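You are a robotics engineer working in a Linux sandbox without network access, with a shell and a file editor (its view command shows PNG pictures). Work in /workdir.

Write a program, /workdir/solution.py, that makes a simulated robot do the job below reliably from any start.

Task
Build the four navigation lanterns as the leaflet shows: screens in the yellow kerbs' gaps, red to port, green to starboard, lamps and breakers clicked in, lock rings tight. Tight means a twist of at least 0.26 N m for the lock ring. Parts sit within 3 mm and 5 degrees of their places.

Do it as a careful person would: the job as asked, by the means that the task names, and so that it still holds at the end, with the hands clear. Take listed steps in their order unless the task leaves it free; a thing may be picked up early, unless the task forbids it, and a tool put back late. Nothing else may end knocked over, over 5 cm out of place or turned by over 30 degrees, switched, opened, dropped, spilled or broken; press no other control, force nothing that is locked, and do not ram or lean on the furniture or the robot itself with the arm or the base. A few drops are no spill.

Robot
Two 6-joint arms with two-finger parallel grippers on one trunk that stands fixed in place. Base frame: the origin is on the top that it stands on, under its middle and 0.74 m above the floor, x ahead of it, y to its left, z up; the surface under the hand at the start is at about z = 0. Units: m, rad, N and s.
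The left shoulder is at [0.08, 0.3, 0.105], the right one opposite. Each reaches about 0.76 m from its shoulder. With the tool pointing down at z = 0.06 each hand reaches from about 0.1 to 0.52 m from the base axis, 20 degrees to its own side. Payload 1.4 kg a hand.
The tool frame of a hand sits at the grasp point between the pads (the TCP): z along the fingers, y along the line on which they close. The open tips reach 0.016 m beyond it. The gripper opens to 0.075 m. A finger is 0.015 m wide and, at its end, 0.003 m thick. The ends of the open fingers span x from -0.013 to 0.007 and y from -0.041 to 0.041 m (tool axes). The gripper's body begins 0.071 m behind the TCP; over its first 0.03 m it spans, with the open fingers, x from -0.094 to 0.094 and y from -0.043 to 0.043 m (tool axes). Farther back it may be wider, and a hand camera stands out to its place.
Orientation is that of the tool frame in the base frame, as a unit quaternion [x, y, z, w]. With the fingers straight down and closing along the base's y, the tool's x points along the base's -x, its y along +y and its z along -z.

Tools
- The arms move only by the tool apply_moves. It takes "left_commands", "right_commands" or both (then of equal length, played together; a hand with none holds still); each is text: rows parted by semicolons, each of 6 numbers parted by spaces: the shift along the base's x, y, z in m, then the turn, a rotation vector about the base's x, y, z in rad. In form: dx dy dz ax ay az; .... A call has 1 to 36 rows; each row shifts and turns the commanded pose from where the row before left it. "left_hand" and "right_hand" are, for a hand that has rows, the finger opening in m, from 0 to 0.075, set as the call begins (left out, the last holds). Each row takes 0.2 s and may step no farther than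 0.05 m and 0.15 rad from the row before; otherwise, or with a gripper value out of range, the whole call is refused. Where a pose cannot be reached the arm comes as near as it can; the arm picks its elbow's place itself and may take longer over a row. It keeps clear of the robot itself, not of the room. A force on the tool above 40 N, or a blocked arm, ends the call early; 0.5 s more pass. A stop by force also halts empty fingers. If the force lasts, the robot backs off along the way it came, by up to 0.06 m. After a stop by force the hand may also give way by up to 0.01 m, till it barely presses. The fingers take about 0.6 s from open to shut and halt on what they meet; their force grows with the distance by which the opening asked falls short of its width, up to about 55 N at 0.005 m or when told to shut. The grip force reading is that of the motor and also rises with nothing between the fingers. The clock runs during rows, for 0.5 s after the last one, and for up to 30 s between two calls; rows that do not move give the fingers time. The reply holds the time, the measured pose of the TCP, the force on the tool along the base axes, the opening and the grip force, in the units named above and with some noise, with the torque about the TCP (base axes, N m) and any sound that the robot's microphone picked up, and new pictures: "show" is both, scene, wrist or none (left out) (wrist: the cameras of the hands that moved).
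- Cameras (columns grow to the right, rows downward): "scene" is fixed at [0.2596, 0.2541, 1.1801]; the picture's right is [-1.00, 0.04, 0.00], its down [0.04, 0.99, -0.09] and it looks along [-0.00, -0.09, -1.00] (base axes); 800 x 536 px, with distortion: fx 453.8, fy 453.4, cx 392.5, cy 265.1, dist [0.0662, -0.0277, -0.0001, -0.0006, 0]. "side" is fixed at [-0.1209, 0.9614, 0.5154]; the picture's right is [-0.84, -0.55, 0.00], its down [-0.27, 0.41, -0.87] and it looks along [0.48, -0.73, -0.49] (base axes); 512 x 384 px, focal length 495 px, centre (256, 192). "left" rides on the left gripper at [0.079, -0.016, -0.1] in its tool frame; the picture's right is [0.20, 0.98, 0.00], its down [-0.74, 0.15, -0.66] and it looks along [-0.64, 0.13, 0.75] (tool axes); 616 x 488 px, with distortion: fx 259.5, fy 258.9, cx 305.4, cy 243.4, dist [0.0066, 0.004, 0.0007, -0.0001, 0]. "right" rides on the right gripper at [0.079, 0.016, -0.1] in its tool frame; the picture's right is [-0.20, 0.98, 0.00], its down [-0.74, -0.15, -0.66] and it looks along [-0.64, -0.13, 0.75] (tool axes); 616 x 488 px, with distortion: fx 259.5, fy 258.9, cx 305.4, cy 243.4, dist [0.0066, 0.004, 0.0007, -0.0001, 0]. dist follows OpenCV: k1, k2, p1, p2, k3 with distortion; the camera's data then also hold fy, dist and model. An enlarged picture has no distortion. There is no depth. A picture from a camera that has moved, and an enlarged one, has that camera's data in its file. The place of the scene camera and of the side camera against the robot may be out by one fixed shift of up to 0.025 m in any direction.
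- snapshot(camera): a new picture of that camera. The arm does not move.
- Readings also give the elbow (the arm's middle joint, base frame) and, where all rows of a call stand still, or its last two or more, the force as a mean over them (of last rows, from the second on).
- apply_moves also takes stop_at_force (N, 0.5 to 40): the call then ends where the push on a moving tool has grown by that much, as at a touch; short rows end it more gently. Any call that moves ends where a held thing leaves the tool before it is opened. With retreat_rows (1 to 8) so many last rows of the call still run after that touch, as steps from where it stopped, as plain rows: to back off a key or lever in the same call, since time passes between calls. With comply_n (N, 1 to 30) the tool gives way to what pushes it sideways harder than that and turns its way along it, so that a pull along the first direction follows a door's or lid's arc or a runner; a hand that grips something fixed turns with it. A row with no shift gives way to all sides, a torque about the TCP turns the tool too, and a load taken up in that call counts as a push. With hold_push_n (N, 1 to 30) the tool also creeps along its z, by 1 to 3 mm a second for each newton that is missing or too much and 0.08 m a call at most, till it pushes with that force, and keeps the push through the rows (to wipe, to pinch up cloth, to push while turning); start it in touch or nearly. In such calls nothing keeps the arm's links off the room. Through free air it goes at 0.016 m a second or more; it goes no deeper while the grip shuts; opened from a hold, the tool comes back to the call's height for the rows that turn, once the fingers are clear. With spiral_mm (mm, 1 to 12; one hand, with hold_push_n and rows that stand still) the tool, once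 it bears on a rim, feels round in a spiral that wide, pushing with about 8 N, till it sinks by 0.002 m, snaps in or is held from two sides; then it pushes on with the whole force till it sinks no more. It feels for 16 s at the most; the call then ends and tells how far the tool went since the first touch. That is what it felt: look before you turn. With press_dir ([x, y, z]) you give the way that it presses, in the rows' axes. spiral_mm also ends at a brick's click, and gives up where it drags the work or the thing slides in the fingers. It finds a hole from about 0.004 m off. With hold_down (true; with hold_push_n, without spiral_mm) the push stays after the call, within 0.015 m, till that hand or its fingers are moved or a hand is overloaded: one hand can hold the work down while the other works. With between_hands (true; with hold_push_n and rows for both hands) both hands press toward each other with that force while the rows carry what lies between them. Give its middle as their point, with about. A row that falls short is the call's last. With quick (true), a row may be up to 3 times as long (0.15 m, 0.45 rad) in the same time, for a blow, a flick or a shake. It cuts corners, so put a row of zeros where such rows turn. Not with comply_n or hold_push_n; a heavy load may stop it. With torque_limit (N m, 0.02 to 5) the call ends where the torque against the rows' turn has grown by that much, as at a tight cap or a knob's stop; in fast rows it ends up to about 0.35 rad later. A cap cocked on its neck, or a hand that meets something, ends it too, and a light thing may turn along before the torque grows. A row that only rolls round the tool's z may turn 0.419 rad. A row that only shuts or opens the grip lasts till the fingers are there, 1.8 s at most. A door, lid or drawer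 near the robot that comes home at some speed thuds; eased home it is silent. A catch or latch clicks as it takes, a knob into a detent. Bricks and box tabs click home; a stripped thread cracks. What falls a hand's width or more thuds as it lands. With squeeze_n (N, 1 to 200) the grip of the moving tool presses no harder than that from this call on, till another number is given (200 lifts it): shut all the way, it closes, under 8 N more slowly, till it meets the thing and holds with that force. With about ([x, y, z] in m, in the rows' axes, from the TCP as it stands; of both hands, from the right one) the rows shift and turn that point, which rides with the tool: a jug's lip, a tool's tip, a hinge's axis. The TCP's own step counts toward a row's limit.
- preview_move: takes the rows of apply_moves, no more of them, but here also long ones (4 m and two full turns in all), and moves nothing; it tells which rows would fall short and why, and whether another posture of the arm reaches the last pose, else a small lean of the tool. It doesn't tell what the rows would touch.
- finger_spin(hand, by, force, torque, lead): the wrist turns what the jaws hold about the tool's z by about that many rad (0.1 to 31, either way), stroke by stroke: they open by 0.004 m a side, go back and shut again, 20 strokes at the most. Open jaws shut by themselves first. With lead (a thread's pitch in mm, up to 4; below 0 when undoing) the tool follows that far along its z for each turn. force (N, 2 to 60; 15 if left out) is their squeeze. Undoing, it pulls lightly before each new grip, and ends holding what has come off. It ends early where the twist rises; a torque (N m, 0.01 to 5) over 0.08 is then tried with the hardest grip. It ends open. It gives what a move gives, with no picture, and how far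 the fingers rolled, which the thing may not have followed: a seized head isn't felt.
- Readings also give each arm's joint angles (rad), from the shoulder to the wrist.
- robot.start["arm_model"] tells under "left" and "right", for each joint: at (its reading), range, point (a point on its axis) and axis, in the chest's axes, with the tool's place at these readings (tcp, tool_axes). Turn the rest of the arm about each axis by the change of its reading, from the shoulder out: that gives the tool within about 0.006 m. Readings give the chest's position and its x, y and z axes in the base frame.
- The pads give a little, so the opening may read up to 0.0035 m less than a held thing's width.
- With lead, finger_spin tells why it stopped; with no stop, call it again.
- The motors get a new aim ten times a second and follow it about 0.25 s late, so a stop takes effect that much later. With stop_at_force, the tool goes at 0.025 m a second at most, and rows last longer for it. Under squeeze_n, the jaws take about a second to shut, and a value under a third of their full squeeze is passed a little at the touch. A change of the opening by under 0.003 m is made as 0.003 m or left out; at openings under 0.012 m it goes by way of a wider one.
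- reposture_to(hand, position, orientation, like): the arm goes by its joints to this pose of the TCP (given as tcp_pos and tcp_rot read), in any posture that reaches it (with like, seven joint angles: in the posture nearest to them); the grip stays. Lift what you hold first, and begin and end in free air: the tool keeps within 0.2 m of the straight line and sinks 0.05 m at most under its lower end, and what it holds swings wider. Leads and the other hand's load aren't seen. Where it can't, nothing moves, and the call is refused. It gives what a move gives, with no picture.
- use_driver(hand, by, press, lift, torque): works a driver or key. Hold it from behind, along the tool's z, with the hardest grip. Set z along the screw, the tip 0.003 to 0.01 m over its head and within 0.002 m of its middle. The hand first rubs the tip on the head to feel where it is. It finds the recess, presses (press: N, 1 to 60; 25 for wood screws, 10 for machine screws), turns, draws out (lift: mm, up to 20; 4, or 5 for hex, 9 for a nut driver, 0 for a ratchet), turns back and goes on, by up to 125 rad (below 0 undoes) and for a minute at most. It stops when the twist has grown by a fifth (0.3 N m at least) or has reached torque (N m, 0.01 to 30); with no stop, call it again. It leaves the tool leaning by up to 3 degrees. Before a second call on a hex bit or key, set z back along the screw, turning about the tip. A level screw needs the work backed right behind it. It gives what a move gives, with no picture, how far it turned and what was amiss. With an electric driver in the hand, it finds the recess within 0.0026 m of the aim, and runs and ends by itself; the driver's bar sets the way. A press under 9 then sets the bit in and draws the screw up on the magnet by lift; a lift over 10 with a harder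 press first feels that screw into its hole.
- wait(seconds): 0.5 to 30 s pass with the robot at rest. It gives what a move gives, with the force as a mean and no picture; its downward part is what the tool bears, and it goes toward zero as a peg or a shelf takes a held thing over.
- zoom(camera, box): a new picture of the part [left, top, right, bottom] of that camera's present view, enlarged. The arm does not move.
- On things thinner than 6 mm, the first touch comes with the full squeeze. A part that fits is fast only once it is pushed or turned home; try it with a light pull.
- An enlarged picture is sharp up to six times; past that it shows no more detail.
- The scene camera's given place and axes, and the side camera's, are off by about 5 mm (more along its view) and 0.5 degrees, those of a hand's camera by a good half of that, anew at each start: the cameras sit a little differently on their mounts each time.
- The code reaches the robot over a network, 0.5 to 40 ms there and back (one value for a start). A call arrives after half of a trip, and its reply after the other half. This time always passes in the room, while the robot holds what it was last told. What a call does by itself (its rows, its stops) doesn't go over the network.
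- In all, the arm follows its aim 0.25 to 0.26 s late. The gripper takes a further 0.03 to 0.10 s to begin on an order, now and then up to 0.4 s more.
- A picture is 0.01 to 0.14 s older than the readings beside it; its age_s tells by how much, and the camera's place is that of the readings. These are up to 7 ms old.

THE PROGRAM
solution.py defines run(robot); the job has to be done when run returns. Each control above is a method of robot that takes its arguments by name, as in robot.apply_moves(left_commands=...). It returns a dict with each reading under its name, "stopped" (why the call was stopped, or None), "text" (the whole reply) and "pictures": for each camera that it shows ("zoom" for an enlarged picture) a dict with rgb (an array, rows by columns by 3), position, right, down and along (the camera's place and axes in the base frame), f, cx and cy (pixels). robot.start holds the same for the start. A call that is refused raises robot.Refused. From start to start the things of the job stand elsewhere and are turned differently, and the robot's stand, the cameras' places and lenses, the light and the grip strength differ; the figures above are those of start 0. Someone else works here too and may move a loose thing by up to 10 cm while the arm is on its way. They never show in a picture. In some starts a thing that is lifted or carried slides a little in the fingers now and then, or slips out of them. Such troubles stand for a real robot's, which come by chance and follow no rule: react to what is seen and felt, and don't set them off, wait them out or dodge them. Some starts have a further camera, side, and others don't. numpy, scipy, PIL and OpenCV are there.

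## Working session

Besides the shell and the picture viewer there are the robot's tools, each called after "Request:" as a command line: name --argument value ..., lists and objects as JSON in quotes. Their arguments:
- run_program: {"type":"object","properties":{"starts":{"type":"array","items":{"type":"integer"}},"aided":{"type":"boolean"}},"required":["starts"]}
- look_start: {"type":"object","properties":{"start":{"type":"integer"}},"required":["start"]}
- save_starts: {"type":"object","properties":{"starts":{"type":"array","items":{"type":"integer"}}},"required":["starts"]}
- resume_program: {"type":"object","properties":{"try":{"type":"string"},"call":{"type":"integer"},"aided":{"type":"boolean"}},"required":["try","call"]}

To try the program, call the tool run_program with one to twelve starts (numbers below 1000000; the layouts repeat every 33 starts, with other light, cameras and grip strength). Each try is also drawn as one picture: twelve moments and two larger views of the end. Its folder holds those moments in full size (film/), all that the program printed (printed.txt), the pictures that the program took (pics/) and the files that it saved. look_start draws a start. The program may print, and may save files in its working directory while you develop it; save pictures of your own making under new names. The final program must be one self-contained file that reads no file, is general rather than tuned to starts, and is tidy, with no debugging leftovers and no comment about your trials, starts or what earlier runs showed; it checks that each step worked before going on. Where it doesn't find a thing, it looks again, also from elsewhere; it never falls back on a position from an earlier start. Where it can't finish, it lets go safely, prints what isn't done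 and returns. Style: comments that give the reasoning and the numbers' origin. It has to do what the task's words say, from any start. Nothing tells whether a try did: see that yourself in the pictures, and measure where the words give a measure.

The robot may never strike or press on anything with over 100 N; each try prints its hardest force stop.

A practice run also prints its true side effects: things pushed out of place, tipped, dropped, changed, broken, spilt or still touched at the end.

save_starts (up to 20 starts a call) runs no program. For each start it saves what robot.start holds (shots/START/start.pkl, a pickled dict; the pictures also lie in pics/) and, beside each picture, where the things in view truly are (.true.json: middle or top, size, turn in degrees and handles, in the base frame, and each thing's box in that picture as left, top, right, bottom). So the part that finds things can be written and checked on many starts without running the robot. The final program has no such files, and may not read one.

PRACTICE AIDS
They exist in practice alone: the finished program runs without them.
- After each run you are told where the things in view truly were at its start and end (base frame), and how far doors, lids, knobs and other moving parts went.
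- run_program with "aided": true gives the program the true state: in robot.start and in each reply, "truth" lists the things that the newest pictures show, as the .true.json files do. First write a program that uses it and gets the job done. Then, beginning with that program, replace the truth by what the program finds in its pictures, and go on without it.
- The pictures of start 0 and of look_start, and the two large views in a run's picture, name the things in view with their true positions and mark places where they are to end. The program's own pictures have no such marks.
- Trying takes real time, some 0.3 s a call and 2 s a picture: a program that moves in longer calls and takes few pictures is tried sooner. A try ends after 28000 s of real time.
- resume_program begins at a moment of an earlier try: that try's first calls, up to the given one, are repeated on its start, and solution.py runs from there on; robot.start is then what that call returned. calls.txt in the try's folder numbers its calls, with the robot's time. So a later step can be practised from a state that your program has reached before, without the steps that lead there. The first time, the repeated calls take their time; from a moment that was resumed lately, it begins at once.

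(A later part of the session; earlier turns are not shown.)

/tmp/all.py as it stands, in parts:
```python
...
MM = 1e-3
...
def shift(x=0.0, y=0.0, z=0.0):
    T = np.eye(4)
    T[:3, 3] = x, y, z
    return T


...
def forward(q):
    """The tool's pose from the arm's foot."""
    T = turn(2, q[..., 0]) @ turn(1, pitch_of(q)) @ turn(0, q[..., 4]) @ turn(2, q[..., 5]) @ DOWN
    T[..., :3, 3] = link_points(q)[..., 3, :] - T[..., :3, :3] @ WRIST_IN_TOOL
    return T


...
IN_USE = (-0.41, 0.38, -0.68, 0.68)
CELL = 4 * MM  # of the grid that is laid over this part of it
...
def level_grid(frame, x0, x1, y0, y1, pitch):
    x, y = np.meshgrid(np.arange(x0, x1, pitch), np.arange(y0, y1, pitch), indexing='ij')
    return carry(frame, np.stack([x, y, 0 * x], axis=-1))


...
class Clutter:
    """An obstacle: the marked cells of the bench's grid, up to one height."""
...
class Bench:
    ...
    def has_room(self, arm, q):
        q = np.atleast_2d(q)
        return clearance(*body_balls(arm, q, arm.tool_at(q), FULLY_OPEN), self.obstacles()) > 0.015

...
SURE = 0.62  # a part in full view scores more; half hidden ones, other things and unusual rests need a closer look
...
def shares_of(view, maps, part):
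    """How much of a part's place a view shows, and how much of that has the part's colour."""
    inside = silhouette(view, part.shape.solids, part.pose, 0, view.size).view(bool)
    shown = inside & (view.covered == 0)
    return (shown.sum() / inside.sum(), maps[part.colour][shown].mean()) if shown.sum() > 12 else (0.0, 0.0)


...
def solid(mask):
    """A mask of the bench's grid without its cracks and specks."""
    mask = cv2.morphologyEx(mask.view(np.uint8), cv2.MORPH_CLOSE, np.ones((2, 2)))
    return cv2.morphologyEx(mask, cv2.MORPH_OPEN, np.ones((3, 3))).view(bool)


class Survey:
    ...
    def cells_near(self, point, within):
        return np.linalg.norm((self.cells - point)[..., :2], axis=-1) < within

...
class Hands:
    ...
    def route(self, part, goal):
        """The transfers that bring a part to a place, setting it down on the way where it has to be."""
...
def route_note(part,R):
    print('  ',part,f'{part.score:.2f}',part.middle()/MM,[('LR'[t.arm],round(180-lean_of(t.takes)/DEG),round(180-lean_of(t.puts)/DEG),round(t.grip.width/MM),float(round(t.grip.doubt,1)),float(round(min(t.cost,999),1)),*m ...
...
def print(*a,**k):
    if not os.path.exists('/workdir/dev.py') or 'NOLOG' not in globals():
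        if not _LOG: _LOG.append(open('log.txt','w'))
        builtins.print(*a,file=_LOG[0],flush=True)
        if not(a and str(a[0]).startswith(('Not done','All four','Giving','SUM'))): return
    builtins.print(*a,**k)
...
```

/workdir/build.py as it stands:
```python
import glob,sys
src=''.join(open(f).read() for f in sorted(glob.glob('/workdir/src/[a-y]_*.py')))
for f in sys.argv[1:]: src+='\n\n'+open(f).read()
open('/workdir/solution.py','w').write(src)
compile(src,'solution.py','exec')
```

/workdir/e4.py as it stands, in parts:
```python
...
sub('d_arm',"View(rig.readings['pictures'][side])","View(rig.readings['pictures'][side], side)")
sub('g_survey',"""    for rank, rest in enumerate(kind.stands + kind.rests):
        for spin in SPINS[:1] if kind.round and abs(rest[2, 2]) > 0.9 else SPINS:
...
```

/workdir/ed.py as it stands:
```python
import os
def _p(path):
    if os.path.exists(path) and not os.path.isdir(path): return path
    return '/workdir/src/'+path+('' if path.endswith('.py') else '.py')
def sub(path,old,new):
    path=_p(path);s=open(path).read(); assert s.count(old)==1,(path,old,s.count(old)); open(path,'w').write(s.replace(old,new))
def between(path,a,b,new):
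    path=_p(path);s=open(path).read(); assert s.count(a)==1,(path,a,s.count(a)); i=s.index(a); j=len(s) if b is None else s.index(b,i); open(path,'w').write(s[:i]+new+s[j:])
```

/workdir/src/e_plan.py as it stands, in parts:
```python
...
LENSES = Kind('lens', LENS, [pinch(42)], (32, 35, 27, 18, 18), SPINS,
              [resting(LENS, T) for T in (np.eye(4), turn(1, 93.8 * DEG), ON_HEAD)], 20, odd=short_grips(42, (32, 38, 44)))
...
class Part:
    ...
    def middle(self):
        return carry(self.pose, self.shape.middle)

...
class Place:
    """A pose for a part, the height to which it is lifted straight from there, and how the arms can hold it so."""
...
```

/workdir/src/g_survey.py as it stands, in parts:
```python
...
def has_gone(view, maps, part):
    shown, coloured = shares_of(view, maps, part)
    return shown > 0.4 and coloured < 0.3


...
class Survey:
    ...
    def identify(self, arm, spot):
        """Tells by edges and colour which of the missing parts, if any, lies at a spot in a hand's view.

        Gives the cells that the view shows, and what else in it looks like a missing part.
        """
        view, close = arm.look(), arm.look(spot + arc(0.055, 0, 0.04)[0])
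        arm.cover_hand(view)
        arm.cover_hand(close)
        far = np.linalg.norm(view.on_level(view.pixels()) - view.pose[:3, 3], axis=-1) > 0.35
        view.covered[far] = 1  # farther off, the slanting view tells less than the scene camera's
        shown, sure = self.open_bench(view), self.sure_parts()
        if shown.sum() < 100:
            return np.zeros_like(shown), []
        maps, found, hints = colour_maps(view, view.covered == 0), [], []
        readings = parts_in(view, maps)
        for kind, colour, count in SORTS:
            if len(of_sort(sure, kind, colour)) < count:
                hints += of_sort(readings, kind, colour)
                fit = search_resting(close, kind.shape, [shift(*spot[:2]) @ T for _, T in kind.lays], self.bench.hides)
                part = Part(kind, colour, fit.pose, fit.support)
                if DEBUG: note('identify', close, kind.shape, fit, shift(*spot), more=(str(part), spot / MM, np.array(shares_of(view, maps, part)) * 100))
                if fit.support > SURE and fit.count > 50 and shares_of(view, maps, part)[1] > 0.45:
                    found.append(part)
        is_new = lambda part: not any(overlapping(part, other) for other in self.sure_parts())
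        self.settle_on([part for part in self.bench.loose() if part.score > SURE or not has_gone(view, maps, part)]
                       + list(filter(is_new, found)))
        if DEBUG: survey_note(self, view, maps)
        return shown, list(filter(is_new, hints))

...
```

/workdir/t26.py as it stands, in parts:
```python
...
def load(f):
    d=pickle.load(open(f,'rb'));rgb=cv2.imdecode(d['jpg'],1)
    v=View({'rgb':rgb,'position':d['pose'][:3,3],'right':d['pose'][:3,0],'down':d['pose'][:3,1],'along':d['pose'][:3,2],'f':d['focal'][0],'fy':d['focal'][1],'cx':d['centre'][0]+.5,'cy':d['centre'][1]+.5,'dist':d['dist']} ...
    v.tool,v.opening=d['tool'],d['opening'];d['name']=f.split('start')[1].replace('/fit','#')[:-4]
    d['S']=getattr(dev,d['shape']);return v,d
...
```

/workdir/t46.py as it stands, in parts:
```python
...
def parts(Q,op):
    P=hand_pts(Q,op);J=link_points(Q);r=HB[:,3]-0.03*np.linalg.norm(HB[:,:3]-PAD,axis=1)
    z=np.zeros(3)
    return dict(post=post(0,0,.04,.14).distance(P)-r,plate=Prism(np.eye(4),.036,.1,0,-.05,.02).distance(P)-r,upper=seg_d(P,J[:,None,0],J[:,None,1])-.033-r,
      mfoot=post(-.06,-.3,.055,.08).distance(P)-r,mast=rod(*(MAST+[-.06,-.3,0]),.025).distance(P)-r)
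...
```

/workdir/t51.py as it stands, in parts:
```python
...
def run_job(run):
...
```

```bash
cd /workdir && cat src/e_plan.py
```

```text
# ------------------------------------------------------------------------------------------- ways to hold a part

def free_opening(width, spare=14 * MM):
    """The opening at which the fingers pass a part with room to spare."""
    return min(width + spare, FULLY_OPEN)


def grip_table(rows):
    """Grips as an array of records, from rows of pinch, height (mm), lean (degrees), spare opening (mm) and doubt.

    A pinch is a frame on the part's underside, its y along the line on which the fingers close, a width and a doubt.
    The tool may lean about that line by any angle: over a standing part it leans little, over a lying one by about
    a right angle. Half of that serves both, and so stands a lying part up. The doubt adds to a grip's cost.
    """
    return np.rec.array([(raised(frame, height * MM) @ turn(1, -lean * DEG) @ DOWN @ shift(*-PAD), width,
                          free_opening(width, spare * MM), doubt + more)
                         for (frame, width, doubt), height, lean, spare, more in rows],
                        dtype=[('pose', float, (4, 4)), ('width', float), ('opening', float), ('doubt', float)])


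def pinch(width, heading=0.0, doubt=0.0):
    return turn(2, heading * DEG), width * MM, doubt


class Kind:
    """A kind of part: its shape, the turns that leave it looking the same, how it can rest and how it is held."""

    LEANS = (0, 6, 14, 24, 35, 45, 52, 65, 78, 90, 105, 120, 135, 155, 180, -8, -20, -33, -40, -45, -50, -60, -75, -90,
             -105, -120, -135, -155)

    def __init__(self, name, shape, pinches, heights, symmetries, rests, squeeze, stands=(), odd=()):
        """`heights` (mm): where the pads go when the hand comes from the part's top, side and bottom."""
        self.name, self.shape, self.symmetries, self.rests, self.squeeze = name, shape, symmetries, rests, squeeze
        self.round, self.stands = len(symmetries) > 2, list(stands)
        self.lays = [(rank, spin @ rest) for rank, rest in enumerate(self.stands + rests)  # the usual rest has rank 0
                     for spin in (SPINS[:1] if self.round and abs(rest[2, 2]) > 0.9 else SPINS)]
        self.grips = grip_table((one, np.interp(abs(lean), [0, 45, 90, 135, 180], heights), lean, 14, 0)
                                for one, lean in itertools.product(pinches, self.LEANS))
        # Less sure grips, for a part that is hemmed in or far off: near its ends, or with the fingers barely open.
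        top, leans = shape.height / MM - 5, range(-180, 180, 5)
        heights = np.linspace(min(heights) - 2, top, 4)
        odd = [*odd, *((*row, 11 / row[-1]) for row in itertools.product(pinches, heights, leans, (14, 7)))]
        if not self.round:  # one that lies flat leaves the fingers' corners no room, unless they stay a little higher
            beside = [(frame @ shift(x * MM), *rest) for frame, *rest in pinches for x in (-4.5, -3, 3, 4.5)]
            odd += itertools.product(beside, (shape.middle[2] / MM, top - 1), leans[::3], [14], [1.5])
        self.odd_grips = grip_table(odd)


def resting(shape, T):
    """A shape turned by T, with its middle over the origin and its lowest point on the bench."""
    x, y, _ = carry(T, shape.middle)
    return shift(-x, -y, -carry(T, shape.hull)[:, 2].min()) @ T


SPINS = turn(2, np.arange(0, 360, 15) * DEG)
ON_SIDE, ON_HEAD = turn(1, np.pi / 2), turn(1, np.pi)


def short_grips(width, heights):
    """Grips for a round part at the end of the reach: the tips stop up to 8 mm short of its middle, where friction
    still keeps it from slipping out."""
    return [((shift(-short * MM), (width - short / 6) * MM, 0), height, lean, 16, short / 4)
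            for short, height, lean in itertools.product((6, 10, 14), heights, range(30, 67, 2))]


def screen_kind(name, shape):
    """A screen is held across its outside wherever both touching lines fit on the pads, or else by its wall's top."""
    tube, pinches, by_wall = shape.solids[0], [], []
    for frame in turn(2, np.arange(0, 360, 12) * DEG):
        along, across = frame[:3, :2].T
        sides = heading_of(np.array([-across, across]))
        first, second = carry(turn(2, np.clip(sides, -tube.half, tube.half)), [tube.outer, 0, 0])
        skew = abs((second - first) @ along)
        if skew < 5 * MM:  # the more skew they are, the sooner a pad slides off the wall's end
            pinches.append((shift(*(first + second) / 2) @ frame, (second - first) @ across, skew / (4 * MM)))
        for side in sides[np.abs(sides) < tube.half - 30 * DEG]:
            middle = shift(*carry(turn(2, side), [tube.inner, 0, 0])) @ frame  # a flat finger bridges the wall's curve
            by_wall += [((middle @ shift(0.07 * MM * lean), 7 * MM, 2), 31, lean, 13, 0) for lean in range(-55, 56, 5)]
    return Kind(name, shape, pinches, (24, 24, 18, 12, 12), np.array([np.eye(4), shift(z=shape.height) @ turn(0, np.pi)]),
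                [resting(shape, T) for T in (np.eye(4), ON_SIDE, inv(ON_SIDE))], 15, odd=by_wall)


LAMPS = Kind('lamp', LAMP, [pinch(18)], (28, 33, 27, 22, 22), SPINS,
             [resting(LAMP, T) for T in (ON_SIDE, np.eye(4), ON_HEAD)], 30,
             odd=[((turn(0, side * np.pi / 2), LAMP.height, 0), 21, lean, spare, 7 / spare)  # end to end
                  for side, lean, spare in itertools.product((-1, 1), (0, 5, 10), (14, 7))]
             + [((turn(0, skew * DEG), 18 * MM, 0), height, lean, 8 + abs(skew) / 2, abs(skew) / 8)  # askew
                for skew, height, lean in itertools.product((-42, -32, -23, 23, 32, 42), (22, 34), range(-150, 151, 6))])
SCREENS = [screen_kind('wide screen', WIDE_SCREEN), screen_kind('narrow screen', NARROW_SCREEN),
           screen_kind('medium screen', MEDIUM_SCREEN)]
# A lens on its side rests on its flange and its top rim, 3.8 degrees from level.
LENSES = Kind('lens', LENS, [pinch(42)], (32, 35, 27, 18, 18), SPINS,
              [resting(LENS, T) for T in (np.eye(4), turn(1, 93.8 * DEG), ON_HEAD)], 20, odd=short_grips(42, (32, 38, 44)))
RINGS = Kind('lock ring', RING, [pinch(58)], (7, 8, 7, 7, 7), SPINS,
             [resting(RING, T) for T in (np.eye(4), ON_SIDE, ON_HEAD)], 25, odd=short_grips(58, (8, 11)))
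# Held by its flat faces, a breaker is seen edge on, which tells little of how it sits in the fingers.
BREAKERS = Kind('breaker', BREAKER, [pinch(20), pinch(8, 90, 2)], (24, 26, 22, 18, 18), SPINS[::12],
                [resting(BREAKER, T) for T in (ON_SIDE, turn(0, np.pi / 2), ON_HEAD)], 40, stands=[shift(z=5.4 * MM)])


class Part:
    def __init__(self, kind, colour, pose, score=1.0):
        self.kind, self.shape, self.colour, self.pose = kind, kind.shape, colour, pose
        self.score = score  # how sure the sighting of it was, up to 1
        self.built, self.tried = False, 0  # how often it was tried to bring it within reach

    def middle(self):
        return carry(self.pose, self.shape.middle)

    def __str__(self):
        return f'{self.colour} {self.kind.name}'.strip()


class Hold:
    """A part in the fingers: its pose in the tool's frame, and the opening that the grip showed."""

    def __init__(self, part, pose, width):
        self.part, self.shape, self.pose, self.width = part, part.shape, pose, width
        self.taken = pose  # where it was when it was last known to have moved


# ---------------------------------------------------------------------------------------------------- clearance

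class Prism:
    """An obstacle: a box in its own frame, with its outline widened all round by a radius."""

    def __init__(self, pose, half_x, half_y, radius, bottom, top):
        self.pose, self.inverse = pose, inv(pose)
        self.half, self.radius = np.array([half_x, half_y, (top - bottom) / 2]), radius
        self.middle = np.array([0.0, 0.0, (top + bottom) / 2])

    def distance(self, P):
        beyond = np.abs(P @ self.inverse[:3, :3].T + (self.inverse[:3, 3] - self.middle)) - self.half
        aside = np.maximum(beyond[..., :2], 0)
        aside = np.hypot(aside[..., 0], aside[..., 1]) + np.minimum(beyond[..., :2].max(axis=-1), 0) - self.radius
        above = beyond[..., 2]
        return np.hypot(np.maximum(aside, 0), np.maximum(above, 0)) + np.minimum(np.maximum(aside, above), 0)


def post(x, y, radius, top):
    return Prism(shift(x, y), 0, 0, radius, -0.05, top)


def prism_round(shape, pose):
    """The obstacle that a part makes."""
    half = np.ptp(shape.hull, axis=0) / 2
    radius = 0 if shape is BREAKER else half[:2].min()
    return Prism(pose @ shift(*shape.middle[:2]), half[0] - radius, half[1] - radius, radius, 0, shape.height)


def clearance(centres, radii, obstacles):
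    """The least gap between some obstacles and each set of balls; beyond 3 cm it isn't worked out."""
    gap = np.full(len(centres), 0.03)
    if len(centres):
        anchor = centres[0]
        spread = np.linalg.norm(centres - anchor, axis=-1).max(axis=0) + radii
        for obstacle in obstacles:
            near = obstacle.distance(anchor) < spread + 0.03
            if near.any():
                gap = np.minimum(gap, (obstacle.distance(centres[:, near]) - radii[near]).min(axis=1))
    return gap


def rod(a, b, radius):
    """The obstacle that a link between two points makes."""
    along = unit(b - a)
    pose = shift(*a) @ turn(2, heading_of(along)) @ turn(1, np.arccos(along[2]))
    return Prism(pose, 0, 0, radius, -radius, np.linalg.norm(b - a) + radius)


def body_balls(arm, q, tools, openings):
    """Centres and radii of balls that outline an arm in some postures; the last eight are its two long links."""
    hand = HAND_BALLS[arm.side]
    centres = carry(tools, hand[:, :3]) + (tools[:, None, :3, 1] * hand[:, 4:] * np.reshape(openings, (-1, 1, 1)))
    joints = carry(arm.stand(), link_points(q))
    links = [joints[:, k] + share * (joints[:, k + 1] - joints[:, k]) for k in (0, 1) for share in (0.25, 0.5, 0.75, 1)]
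    others = np.stack([carry(arm.stand(), wrist_motor(q)), *links], axis=1)
    return np.concatenate([centres, others], axis=1), np.r_[hand[:, 3], 0.03, [0.045] * len(links)]


# The robot keeps clear of itself by an outline of its own. These sizes are fitted to what preview_move refuses.
MAST = np.array([(0.03, 0, 0), (-0.184, 0, 0.56)])  # it leans back from between the arms


def trunk_of(arm):
    return shift(*(arm.stand()[:3, 3] + arm.other.stand()[:3, 3]) / 2 - [FOOT[arm.side][0], 0, 0])


def robot_stand(arm):
    """The mast with its foot, and the boxes round the arms' foot plates."""
    trunk = trunk_of(arm)
    return [rod(*carry(trunk, MAST), 0.028), post(*trunk[:2, 3], 0.053, 0.056),
            *(Prism(one.stand(), 0.036, 0.106, 0, -0.05, 0.063) for one in (arm, arm.other))]


def upper_arm_distance(P, shoulder, elbow, foot):
    """From some points to an upper arm: a rod 20 mm behind the line of its joints, thicker at the shoulder."""
    along = unit(elbow - shoulder)
    P = P - shoulder - 0.02 * np.cross(along, unit(np.cross(UP, shoulder - foot)))
    way = np.clip((P * along).sum(axis=-1, keepdims=True), 0, UPPER_ARM)
    return np.linalg.norm(P - way * along, axis=-1) - np.interp(way[..., 0], [0, 0.1], [0.067, 0.054])


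def robot_gap(arm, centres, radii):
    """The gap, good to 6 mm and up to 6 cm, from an arm's balls to its upper arm, the stand and the parked arm."""
    radii = radii - np.minimum(0.6 * radii, 0.009)  # the robot's outline of the hand has no allowance
    other, elbow = arm.other, centres[:, -5:-4]
    own = upper_arm_distance(centres[:, :-8], (4 * centres[:, -8:-7] - elbow) / 3, elbow, arm.stand()[:3, 3]) - radii[:-8]
    joints = [*carry(other.stand(), link_points(other.parked)), other.tool_at(other.parked)[:3, 3]]
    links = [rod(a, b, radius) for a, b, radius in zip(joints, joints[1:], (0.062, 0.055, 0.055, 0.07))]
    return np.minimum(0.03 + clearance(centres, radii + 0.03, robot_stand(arm) + links), own.min(axis=1, initial=1))


# ------------------------------------------------------------------------------------------------------ planning

def grip_costs(arm, tools, openings, rise, obstacles, on_bar, lenient=False):
    """How awkward some tool poses are for an arm that has to rise straight from them; inf where it can't.

    A plan keeps margins; `lenient` lets a grip that has come out a little different use them up.
    """
    lean, cost = np.pi - lean_of(tools), np.full(tools.shape[:-2], np.inf)
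    slant = np.abs(tools[..., 2, 1]) * (np.asarray(openings) > 0)  # open fingers have to close on a level line
    fit = (lean < ((51 if on_bar else 75) + 8 * lenient) * DEG) & (slant < 0.28 + 0.1 * lenient)
    q, q_over = arm.joints_for(tools[fit]), arm.joints_for(raised(tools[fit], rise))
    slack = np.minimum(slack_of(q), slack_of(q_over))
    reached = slack > (0.1 if lenient else 1.2) * DEG
    fit[fit] = reached
    tools, openings = tools[fit], np.broadcast_to(openings, fit.shape)[fit]
    centres, radii = body_balls(arm, q[reached], tools, openings)
    above = centres[..., 2] - radii
    tips, rest = above[:, :16].min(axis=1), above[:, 16:].min(axis=1)  # only the fingers' ends may skim the bench
    body_gap = clearance(centres[:, 36:], radii[36:], obstacles)  # from 0.03 m behind the tips on
    gap = np.min([clearance(centres[:, :36], radii[:36], obstacles), body_gap, rest, 3 * tips], axis=0)
    own_gap = np.minimum(*(robot_gap(arm, some, radii) for some in
                           (centres, body_balls(arm, q_over[reached], raised(tools, rise), openings)[0])))
    failures = sum((np.linalg.norm(tools[:, :3, 3] - T[:3, 3], axis=1) < 0.02)
                   & ((tools[:, :3, :3] * T[:3, :3]).sum(axis=(1, 2)) > 1 + 2 * np.cos(22 * DEG)) for T in arm.shunned)
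    # Each term is about 1 where it begins to matter: a 45 degree lean, a 5 mm gap, 3 degrees from a limit.
    # At a seat a lean matters more: a part that is held from the side tips in the fingers when it meets a rim.
    leaning = (lean[fit] / (45 * DEG)) ** 2 + on_bar * ((lean[fit] / (26 * DEG)) ** 2 + (lean[fit] / (28 * DEG)) ** 6)
    cost[fit] = np.where((gap > (-3 if lenient else 2.5) * MM) & (own_gap > (0 if lenient else 4) * MM),
                         leaning + (5 * MM / np.maximum(gap, MM / 2)) ** 2 + (not on_bar) * (12 * MM / np.maximum(body_gap, 4 * MM)) ** 2
                         + (3 * DEG / slack[reached]) ** 2 + np.maximum(4 - own_gap / 0.007, 0) ** 2 + 20 * failures
                         + 8 * slant[fit] + 0.1 * q[reached, 5] ** 2, np.inf)
    return cost


class Place:
    """A pose for a part, the height to which it is lifted straight from there, and how the arms can hold it so."""

    def __init__(self, pose, rise, on_bar=False):
        self.pose, self.rise, self.on_bar = pose, rise, on_bar
        self.grips = self.costs = self.tools = None  # for each arm and grip: the cost, and the best of the alike tool poses

    def rate(self, kind, grips, arms, obstacles):
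        tools = (self.pose @ kind.symmetries)[None] @ grips.pose[:, None]
        costs = np.array([grip_costs(arm, tools, grips.opening[:, None], self.rise, obstacles, self.on_bar) for arm in arms])
        self.grips, self.tools = grips, tools[np.arange(len(tools)), costs.argmin(axis=-1)]
        self.costs = costs.min(axis=-1) + (4 if self.on_bar else 1) * grips.doubt
        return self


class Transfer:
    """The best way to take a part from one place to another in one grip."""

    EFFORT, PER_METRE = 6.0, 4.0  # of one more grip and of carrying, in the units of a grip's cost

    def __init__(self, start, end):
        costs = start.costs + end.costs
        self.arm, _ = best = np.unravel_index(costs.argmin(), costs.shape)
        self.start, self.end, self.grip = start, end, start.grips[best[1]]
        self.takes = start.tools[best]  # the tool's pose
        if DEBUG: self.puts = end.tools[best]
        self.cost = costs.min() + self.EFFORT + self.PER_METRE * np.linalg.norm(end.pose[:3, 3] - start.pose[:3, 3])


def cost_of(route):
    return sum(transfer.cost for transfer in route)


def cheapest_route(start, goal, relays):
    """The transfers that bring a part to its goal, by way of up to three relay places."""
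    best = {place: [Transfer(start, place)] for place in [goal] + relays}
    for _ in range(3):
        reached = [place for place in relays if np.isfinite(cost_of(best[place]))]
        if reached:
            so_far = np.array([cost_of(best[place]) + place.costs.ravel() for place in reached])
            spots = np.array([place.pose[:3, 3] for place in reached])
            for place in [goal] + relays:
                carrying = Transfer.PER_METRE * np.linalg.norm(spots - place.pose[:3, 3], axis=1)
                via = reached[((so_far + place.costs.ravel()).min(axis=1) + carrying).argmin()]
                best[place] = min(best[place], best[via] + [Transfer(via, place)], key=cost_of)
    return best[goal]


def lifted_joints(q, height, span=(0, 1)):
    """A posture with the wrist raised and within a span from the foot; the hand swings outward where it has to."""
    wrist = link_points(q)[3]
    out = np.hypot(wrist[0], wrist[1])
    for swing, inward in itertools.product(np.arange(0, 1.6, 0.05), np.arange(0, 0.12, 0.02)):
        nearer = np.clip(max(out - inward, min(0.2, out)), *span)
        lifted = np.r_[q[0], arm_plane_joints(nearer, wrist[2] + height, pitch_of(q) - swing), q[4:]]
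        if slack_of(lifted) > min(slack_of(q), 2 * DEG) - 1e-6:
            return lifted
    return q


def path_gap(arm, postures, obstacles):
    """The least gap along a path, less what its ends already lack; 12 mm or more counts as free."""
    q = joint_path(postures, 0.04)
    tools = arm.tool_at(q)
    centres, radii = body_balls(arm, q, tools, arm.held.width if arm.held else arm.opening)
    if arm.held:
        load = carry(tools @ arm.held.pose, arm.held.shape.hull[::2])
        centres, radii = np.concatenate([load, centres], axis=1), np.r_[np.zeros(load.shape[1]), radii]
    gap = np.concatenate([np.minimum(clearance(some, radii, obstacles), robot_gap(arm, some, radii) - 4 * MM)
                          for some in np.array_split(centres, 6) if len(some)])
    gap = np.minimum(gap, (centres[..., 2] - radii).min(axis=1))
    way = np.r_[0, np.linalg.norm(np.diff(centres, axis=0), axis=-1).max(axis=1).cumsum()]
    allowed = np.minimum(gap[0] - MM + 0.1 * way, gap[-1] - MM + 0.1 * (way[-1] - way))
    return (gap + np.maximum(12 * MM - allowed, 0)).min()


def paths_to(arm, goal):
    """Ways to a posture, low ones first, so that a slip falls least; later ones go farther in or out, or at random."""
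    start = arm.joints()
    yield [start, goal]
    for span, height in itertools.product(((0, 1), (0.22, 1), (0, 0.28), (0, 0.18)), (0.02, 0.04, 0.07, 0.11, 0.16)):
        (up, down), between = ([lifted_joints(q, height, one) for q in (start, goal)] for one in ((0, 1), span))
        if span[1] < 1:
            yield [start, up, *between, down, goal]
        yield [start, *between, goal]
    for height, lead in itertools.product((0.04, 0.1), (0, 1)):
        up, down = lifted_joints(start, height), lifted_joints(goal, height)
        yield [start, up, np.r_[up[0], down[1:]] if lead else np.r_[down[0], up[1:]], down, goal]
        yield [start, up, *[np.r_[q[0], FOLDED] for q in (up, down)][lead:], down, goal]
    for noise in np.random.default_rng(0).normal(0, [0.25, 0.15, 0.15, 0.2, 0.2, 0.4], (80, 2, 6)):
        between = np.array([lifted_joints(q, 0.06, (0.18, 0.35)) for q in (start, goal)]) + noise
        if slack_of(between).min() > 2 * DEG:
            yield [start, *between, goal]


def free_path(arm, goal, obstacles, beyond=()):
    """Postures that lead to `goal` clear of everything. The robot also has to allow the postures `beyond` it."""
    tight = []
    for path in paths_to(arm, goal):
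        gap = path_gap(arm, path, obstacles)
        if gap >= 12 * MM and arm.may_swing([*path[1:], *beyond]):
            return path[1:]
        if 5 * MM < gap < 12 * MM:
            tight.append((gap, path[1:]))
    for _, path in sorted(tight, key=lambda one: -one[0]):
        if arm.may_swing([*path, *beyond]):
            return path
    raise NoWay(f'the {arm.side} arm has no free way there')
```

```bash
cd /workdir && cat > e200.py <<'EOF'
from ed import *
sub('g_survey', """    return shown > 0.4 and coloured < 0.3
""", """    return shown > 0.4 and coloured < 0.3 and not part.faint
""")
sub('g_survey', """                if fit.support > SURE and fit.count > 50 and shares_of(view, maps, part)[1] > 0.45:
                    found.append(part)
""", """                # A lens's edges are like no other thing's, and a clear one may have little colour of its own.
                part.faint, least = True, 0.2 if kind is LENSES else 0.45
                if fit.support > SURE and fit.count > 50 and shares_of(view, maps, part)[1] > least:
                    found.append(part)
""")
sub('e_plan', """        self.built, self.tried = False, 0  # how often it was tried to bring it within reach
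""", """        self.built, self.tried = False, 0  # how often it was tried to bring it within reach
        self.faint = False  # found by its edges from close by, where its colour didn't give it away
""")
EOF
PYTHONPATH=. python e200.py && python build.py x0.py && cat t22.py && cat t51.py && cat t66.py | head -40
```

```text
import sys,glob,re
for d in sorted(glob.glob(f'runs/{sys.argv[1]}_*')):
    L=open(d+'/log.txt').read().split('\n');name=''
    print(d, 'feel',sum('feel' in l for l in L),'over',sum(l.startswith('   over') for l in L),'lag',sum(l.startswith('   lag') for l in L), 'picks',sum('gripped' in l for l in L))
    last=None
    for i,l in enumerate(L):
        if l and not l.startswith((' ','==','bar','SUM')) and l!=last: print('    ',i+1,l[:150]);last=l
        elif '!!' in l and 'snap' not in l: print('    ',i+1,l[:150])
from t21 import *
import t21
def run_job(run):
    s=int(run.split('start')[-1]);job,st=setup(run,s);b=job.bench;S=job.survey;S.leaflet=st['leaflet']
    b.parts=[Part(KINDS[k],c,T,sc) for k,c,T,sc,_ in st['parts']]
    solid=lambda m:cv2.morphologyEx(cv2.morphologyEx(m.view(np.uint8),cv2.MORPH_CLOSE,np.ones((2,2))),cv2.MORPH_OPEN,np.ones((3,3))).view(bool)
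    b.clutter=[Clutter(b.bar,solid(st['wooden']),.018),Clutter(b.bar,solid(st['strange']),.055)];b.unseen=Clutter(b.bar,~st['seen'],.055)
    b.fixtures=[Prism(b.bar@shift(WALL_X+.5),.5,1.5,0,-1,2),*(Prism(b.bar@shift(y=k*(SIDE_Y+.5)),1.5,.5,0,-1,2) for k in(-1,1)),Prism(S.leaflet@shift(.1),.104,LEAFLET.y+5*MM,0,-.01,LEAFLET.top+.01)]
    for a in job.arms:
        a.reading=a.aim=forward(a.parked);a.may_swing=lambda g:True
        def swing(goals,a=a,opening=None,**k):
            a.reading=a.aim=forward(goals[-1])
            if opening is not None: a.opening=opening
        a.swing=swing;a.set_fingers=lambda o,s=None,a=a:setattr(a,'opening',o)
    return job
def near(job,xy): return min(job.bench.parts,key=lambda p:np.linalg.norm(p.middle()[:2]*1000-xy))
if __name__=='__main__':
    from t39 import plan_pic
    ims=[]
    for s,xy in((80,(700,300)),(81,(700,-230)),(81,(30,160)),(85,(145,337)),(108,(41,-167))):
        job=run_job(f'runs/021_start{s}');im,px=plan_pic(job,np.array(xy)/1000,.5,340);ims.append(im);p=near(job,xy);print(s,p,p.middle()/MM,heading_of(p.pose[:3,2])/DEG,[a.stand()[:3,3]/MM for a in job.arms])
    montage(ims,'tmp/m.jpg',5)
from t51 import *
job=run_job('runs/023_start51');b=job.bench;H=job.hands;rng=np.random.default_rng(0)
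b.parts=[p for p in b.parts if p.kind is RINGS or p.kind is BREAKERS]
for a in job.arms: a.parked=next(q for q in map(a.turned_out,(1,.8,.6,.4)) if b.has_room(a,q));a.reading=a.aim=forward(a.parked)
seen=set()
for seat in job.seats:
    k=seat.kind
    if k in seen or (len(sys.argv)>1 and not any(a in k.name for a in sys.argv[1:])): continue
    seen.add(k);spots=b.free_spots(Part(k,'',np.eye(4)),job.arms[0])
    for r,rest in enumerate(k.rests):
        if r==0 and k is not BREAKERS: continue
        for n in range(2):
            p=Part(k,seat.colour,spots[rng.integers(16)]@turn(2,rng.uniform(0,6.3))@rest);t0=time.time()
            R=H.route(p,Place(b.bar@seat.on_bar,seat.rise,True));print(r,end='');route_note(p,R);print('      t',round(time.time()-t0,1),'start',R[0].start.costs.min(axis=1),flush=True)
```

```bash
cd /workdir && cat > t67.py <<'EOF'
from t51 import *
job=run_job('runs/024_start53');b=job.bench;H=job.hands
for a in job.arms: a.parked=next(q for q in map(a.turned_out,(1,.8,.6,.4)) if b.has_room(a,q));a.reading=a.aim=forward(a.parked)
print([ (str(p),(p.middle()/MM).round()) for p in b.parts if p.kind is LENSES])
p=Part(LENSES,'clear',shift(.130,-.371)@LENSES.rests[0]);b.parts.append(p)
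S=job.survey
st=pickle.load(open('runs/024_start53/state.pkl','rb'))
S.cells=level_grid(b.bar,*IN_USE,CELL);near_=S.cells_near(p.middle(),.04)
b.clutter[1]=Clutter(b.bar,solid(st['strange']&~near_),.055)
for seat in job.steps[2][1:3]:
    route_note(p,H.route(p,Place(b.bar@seat.on_bar,seat.rise,True)))
EOF
python t67.py
```

```text
[('red lens', array([ 452.0, -377.0,   25.0])), ('clear lens', array([ 474.0, -205.0,   25.0])), ('green lens', array([ 523.0, -538.0,   25.0]))]
   clear lens 1.00 [ 130.0 -371.0   25.0] [('R', 20, 20, 42, 0.0, 15.5, 343, -183)]
   clear lens 1.00 [ 130.0 -371.0   25.0] [('R', 20, 20, 42, 0.0, 15.3, 342, -273)]
```

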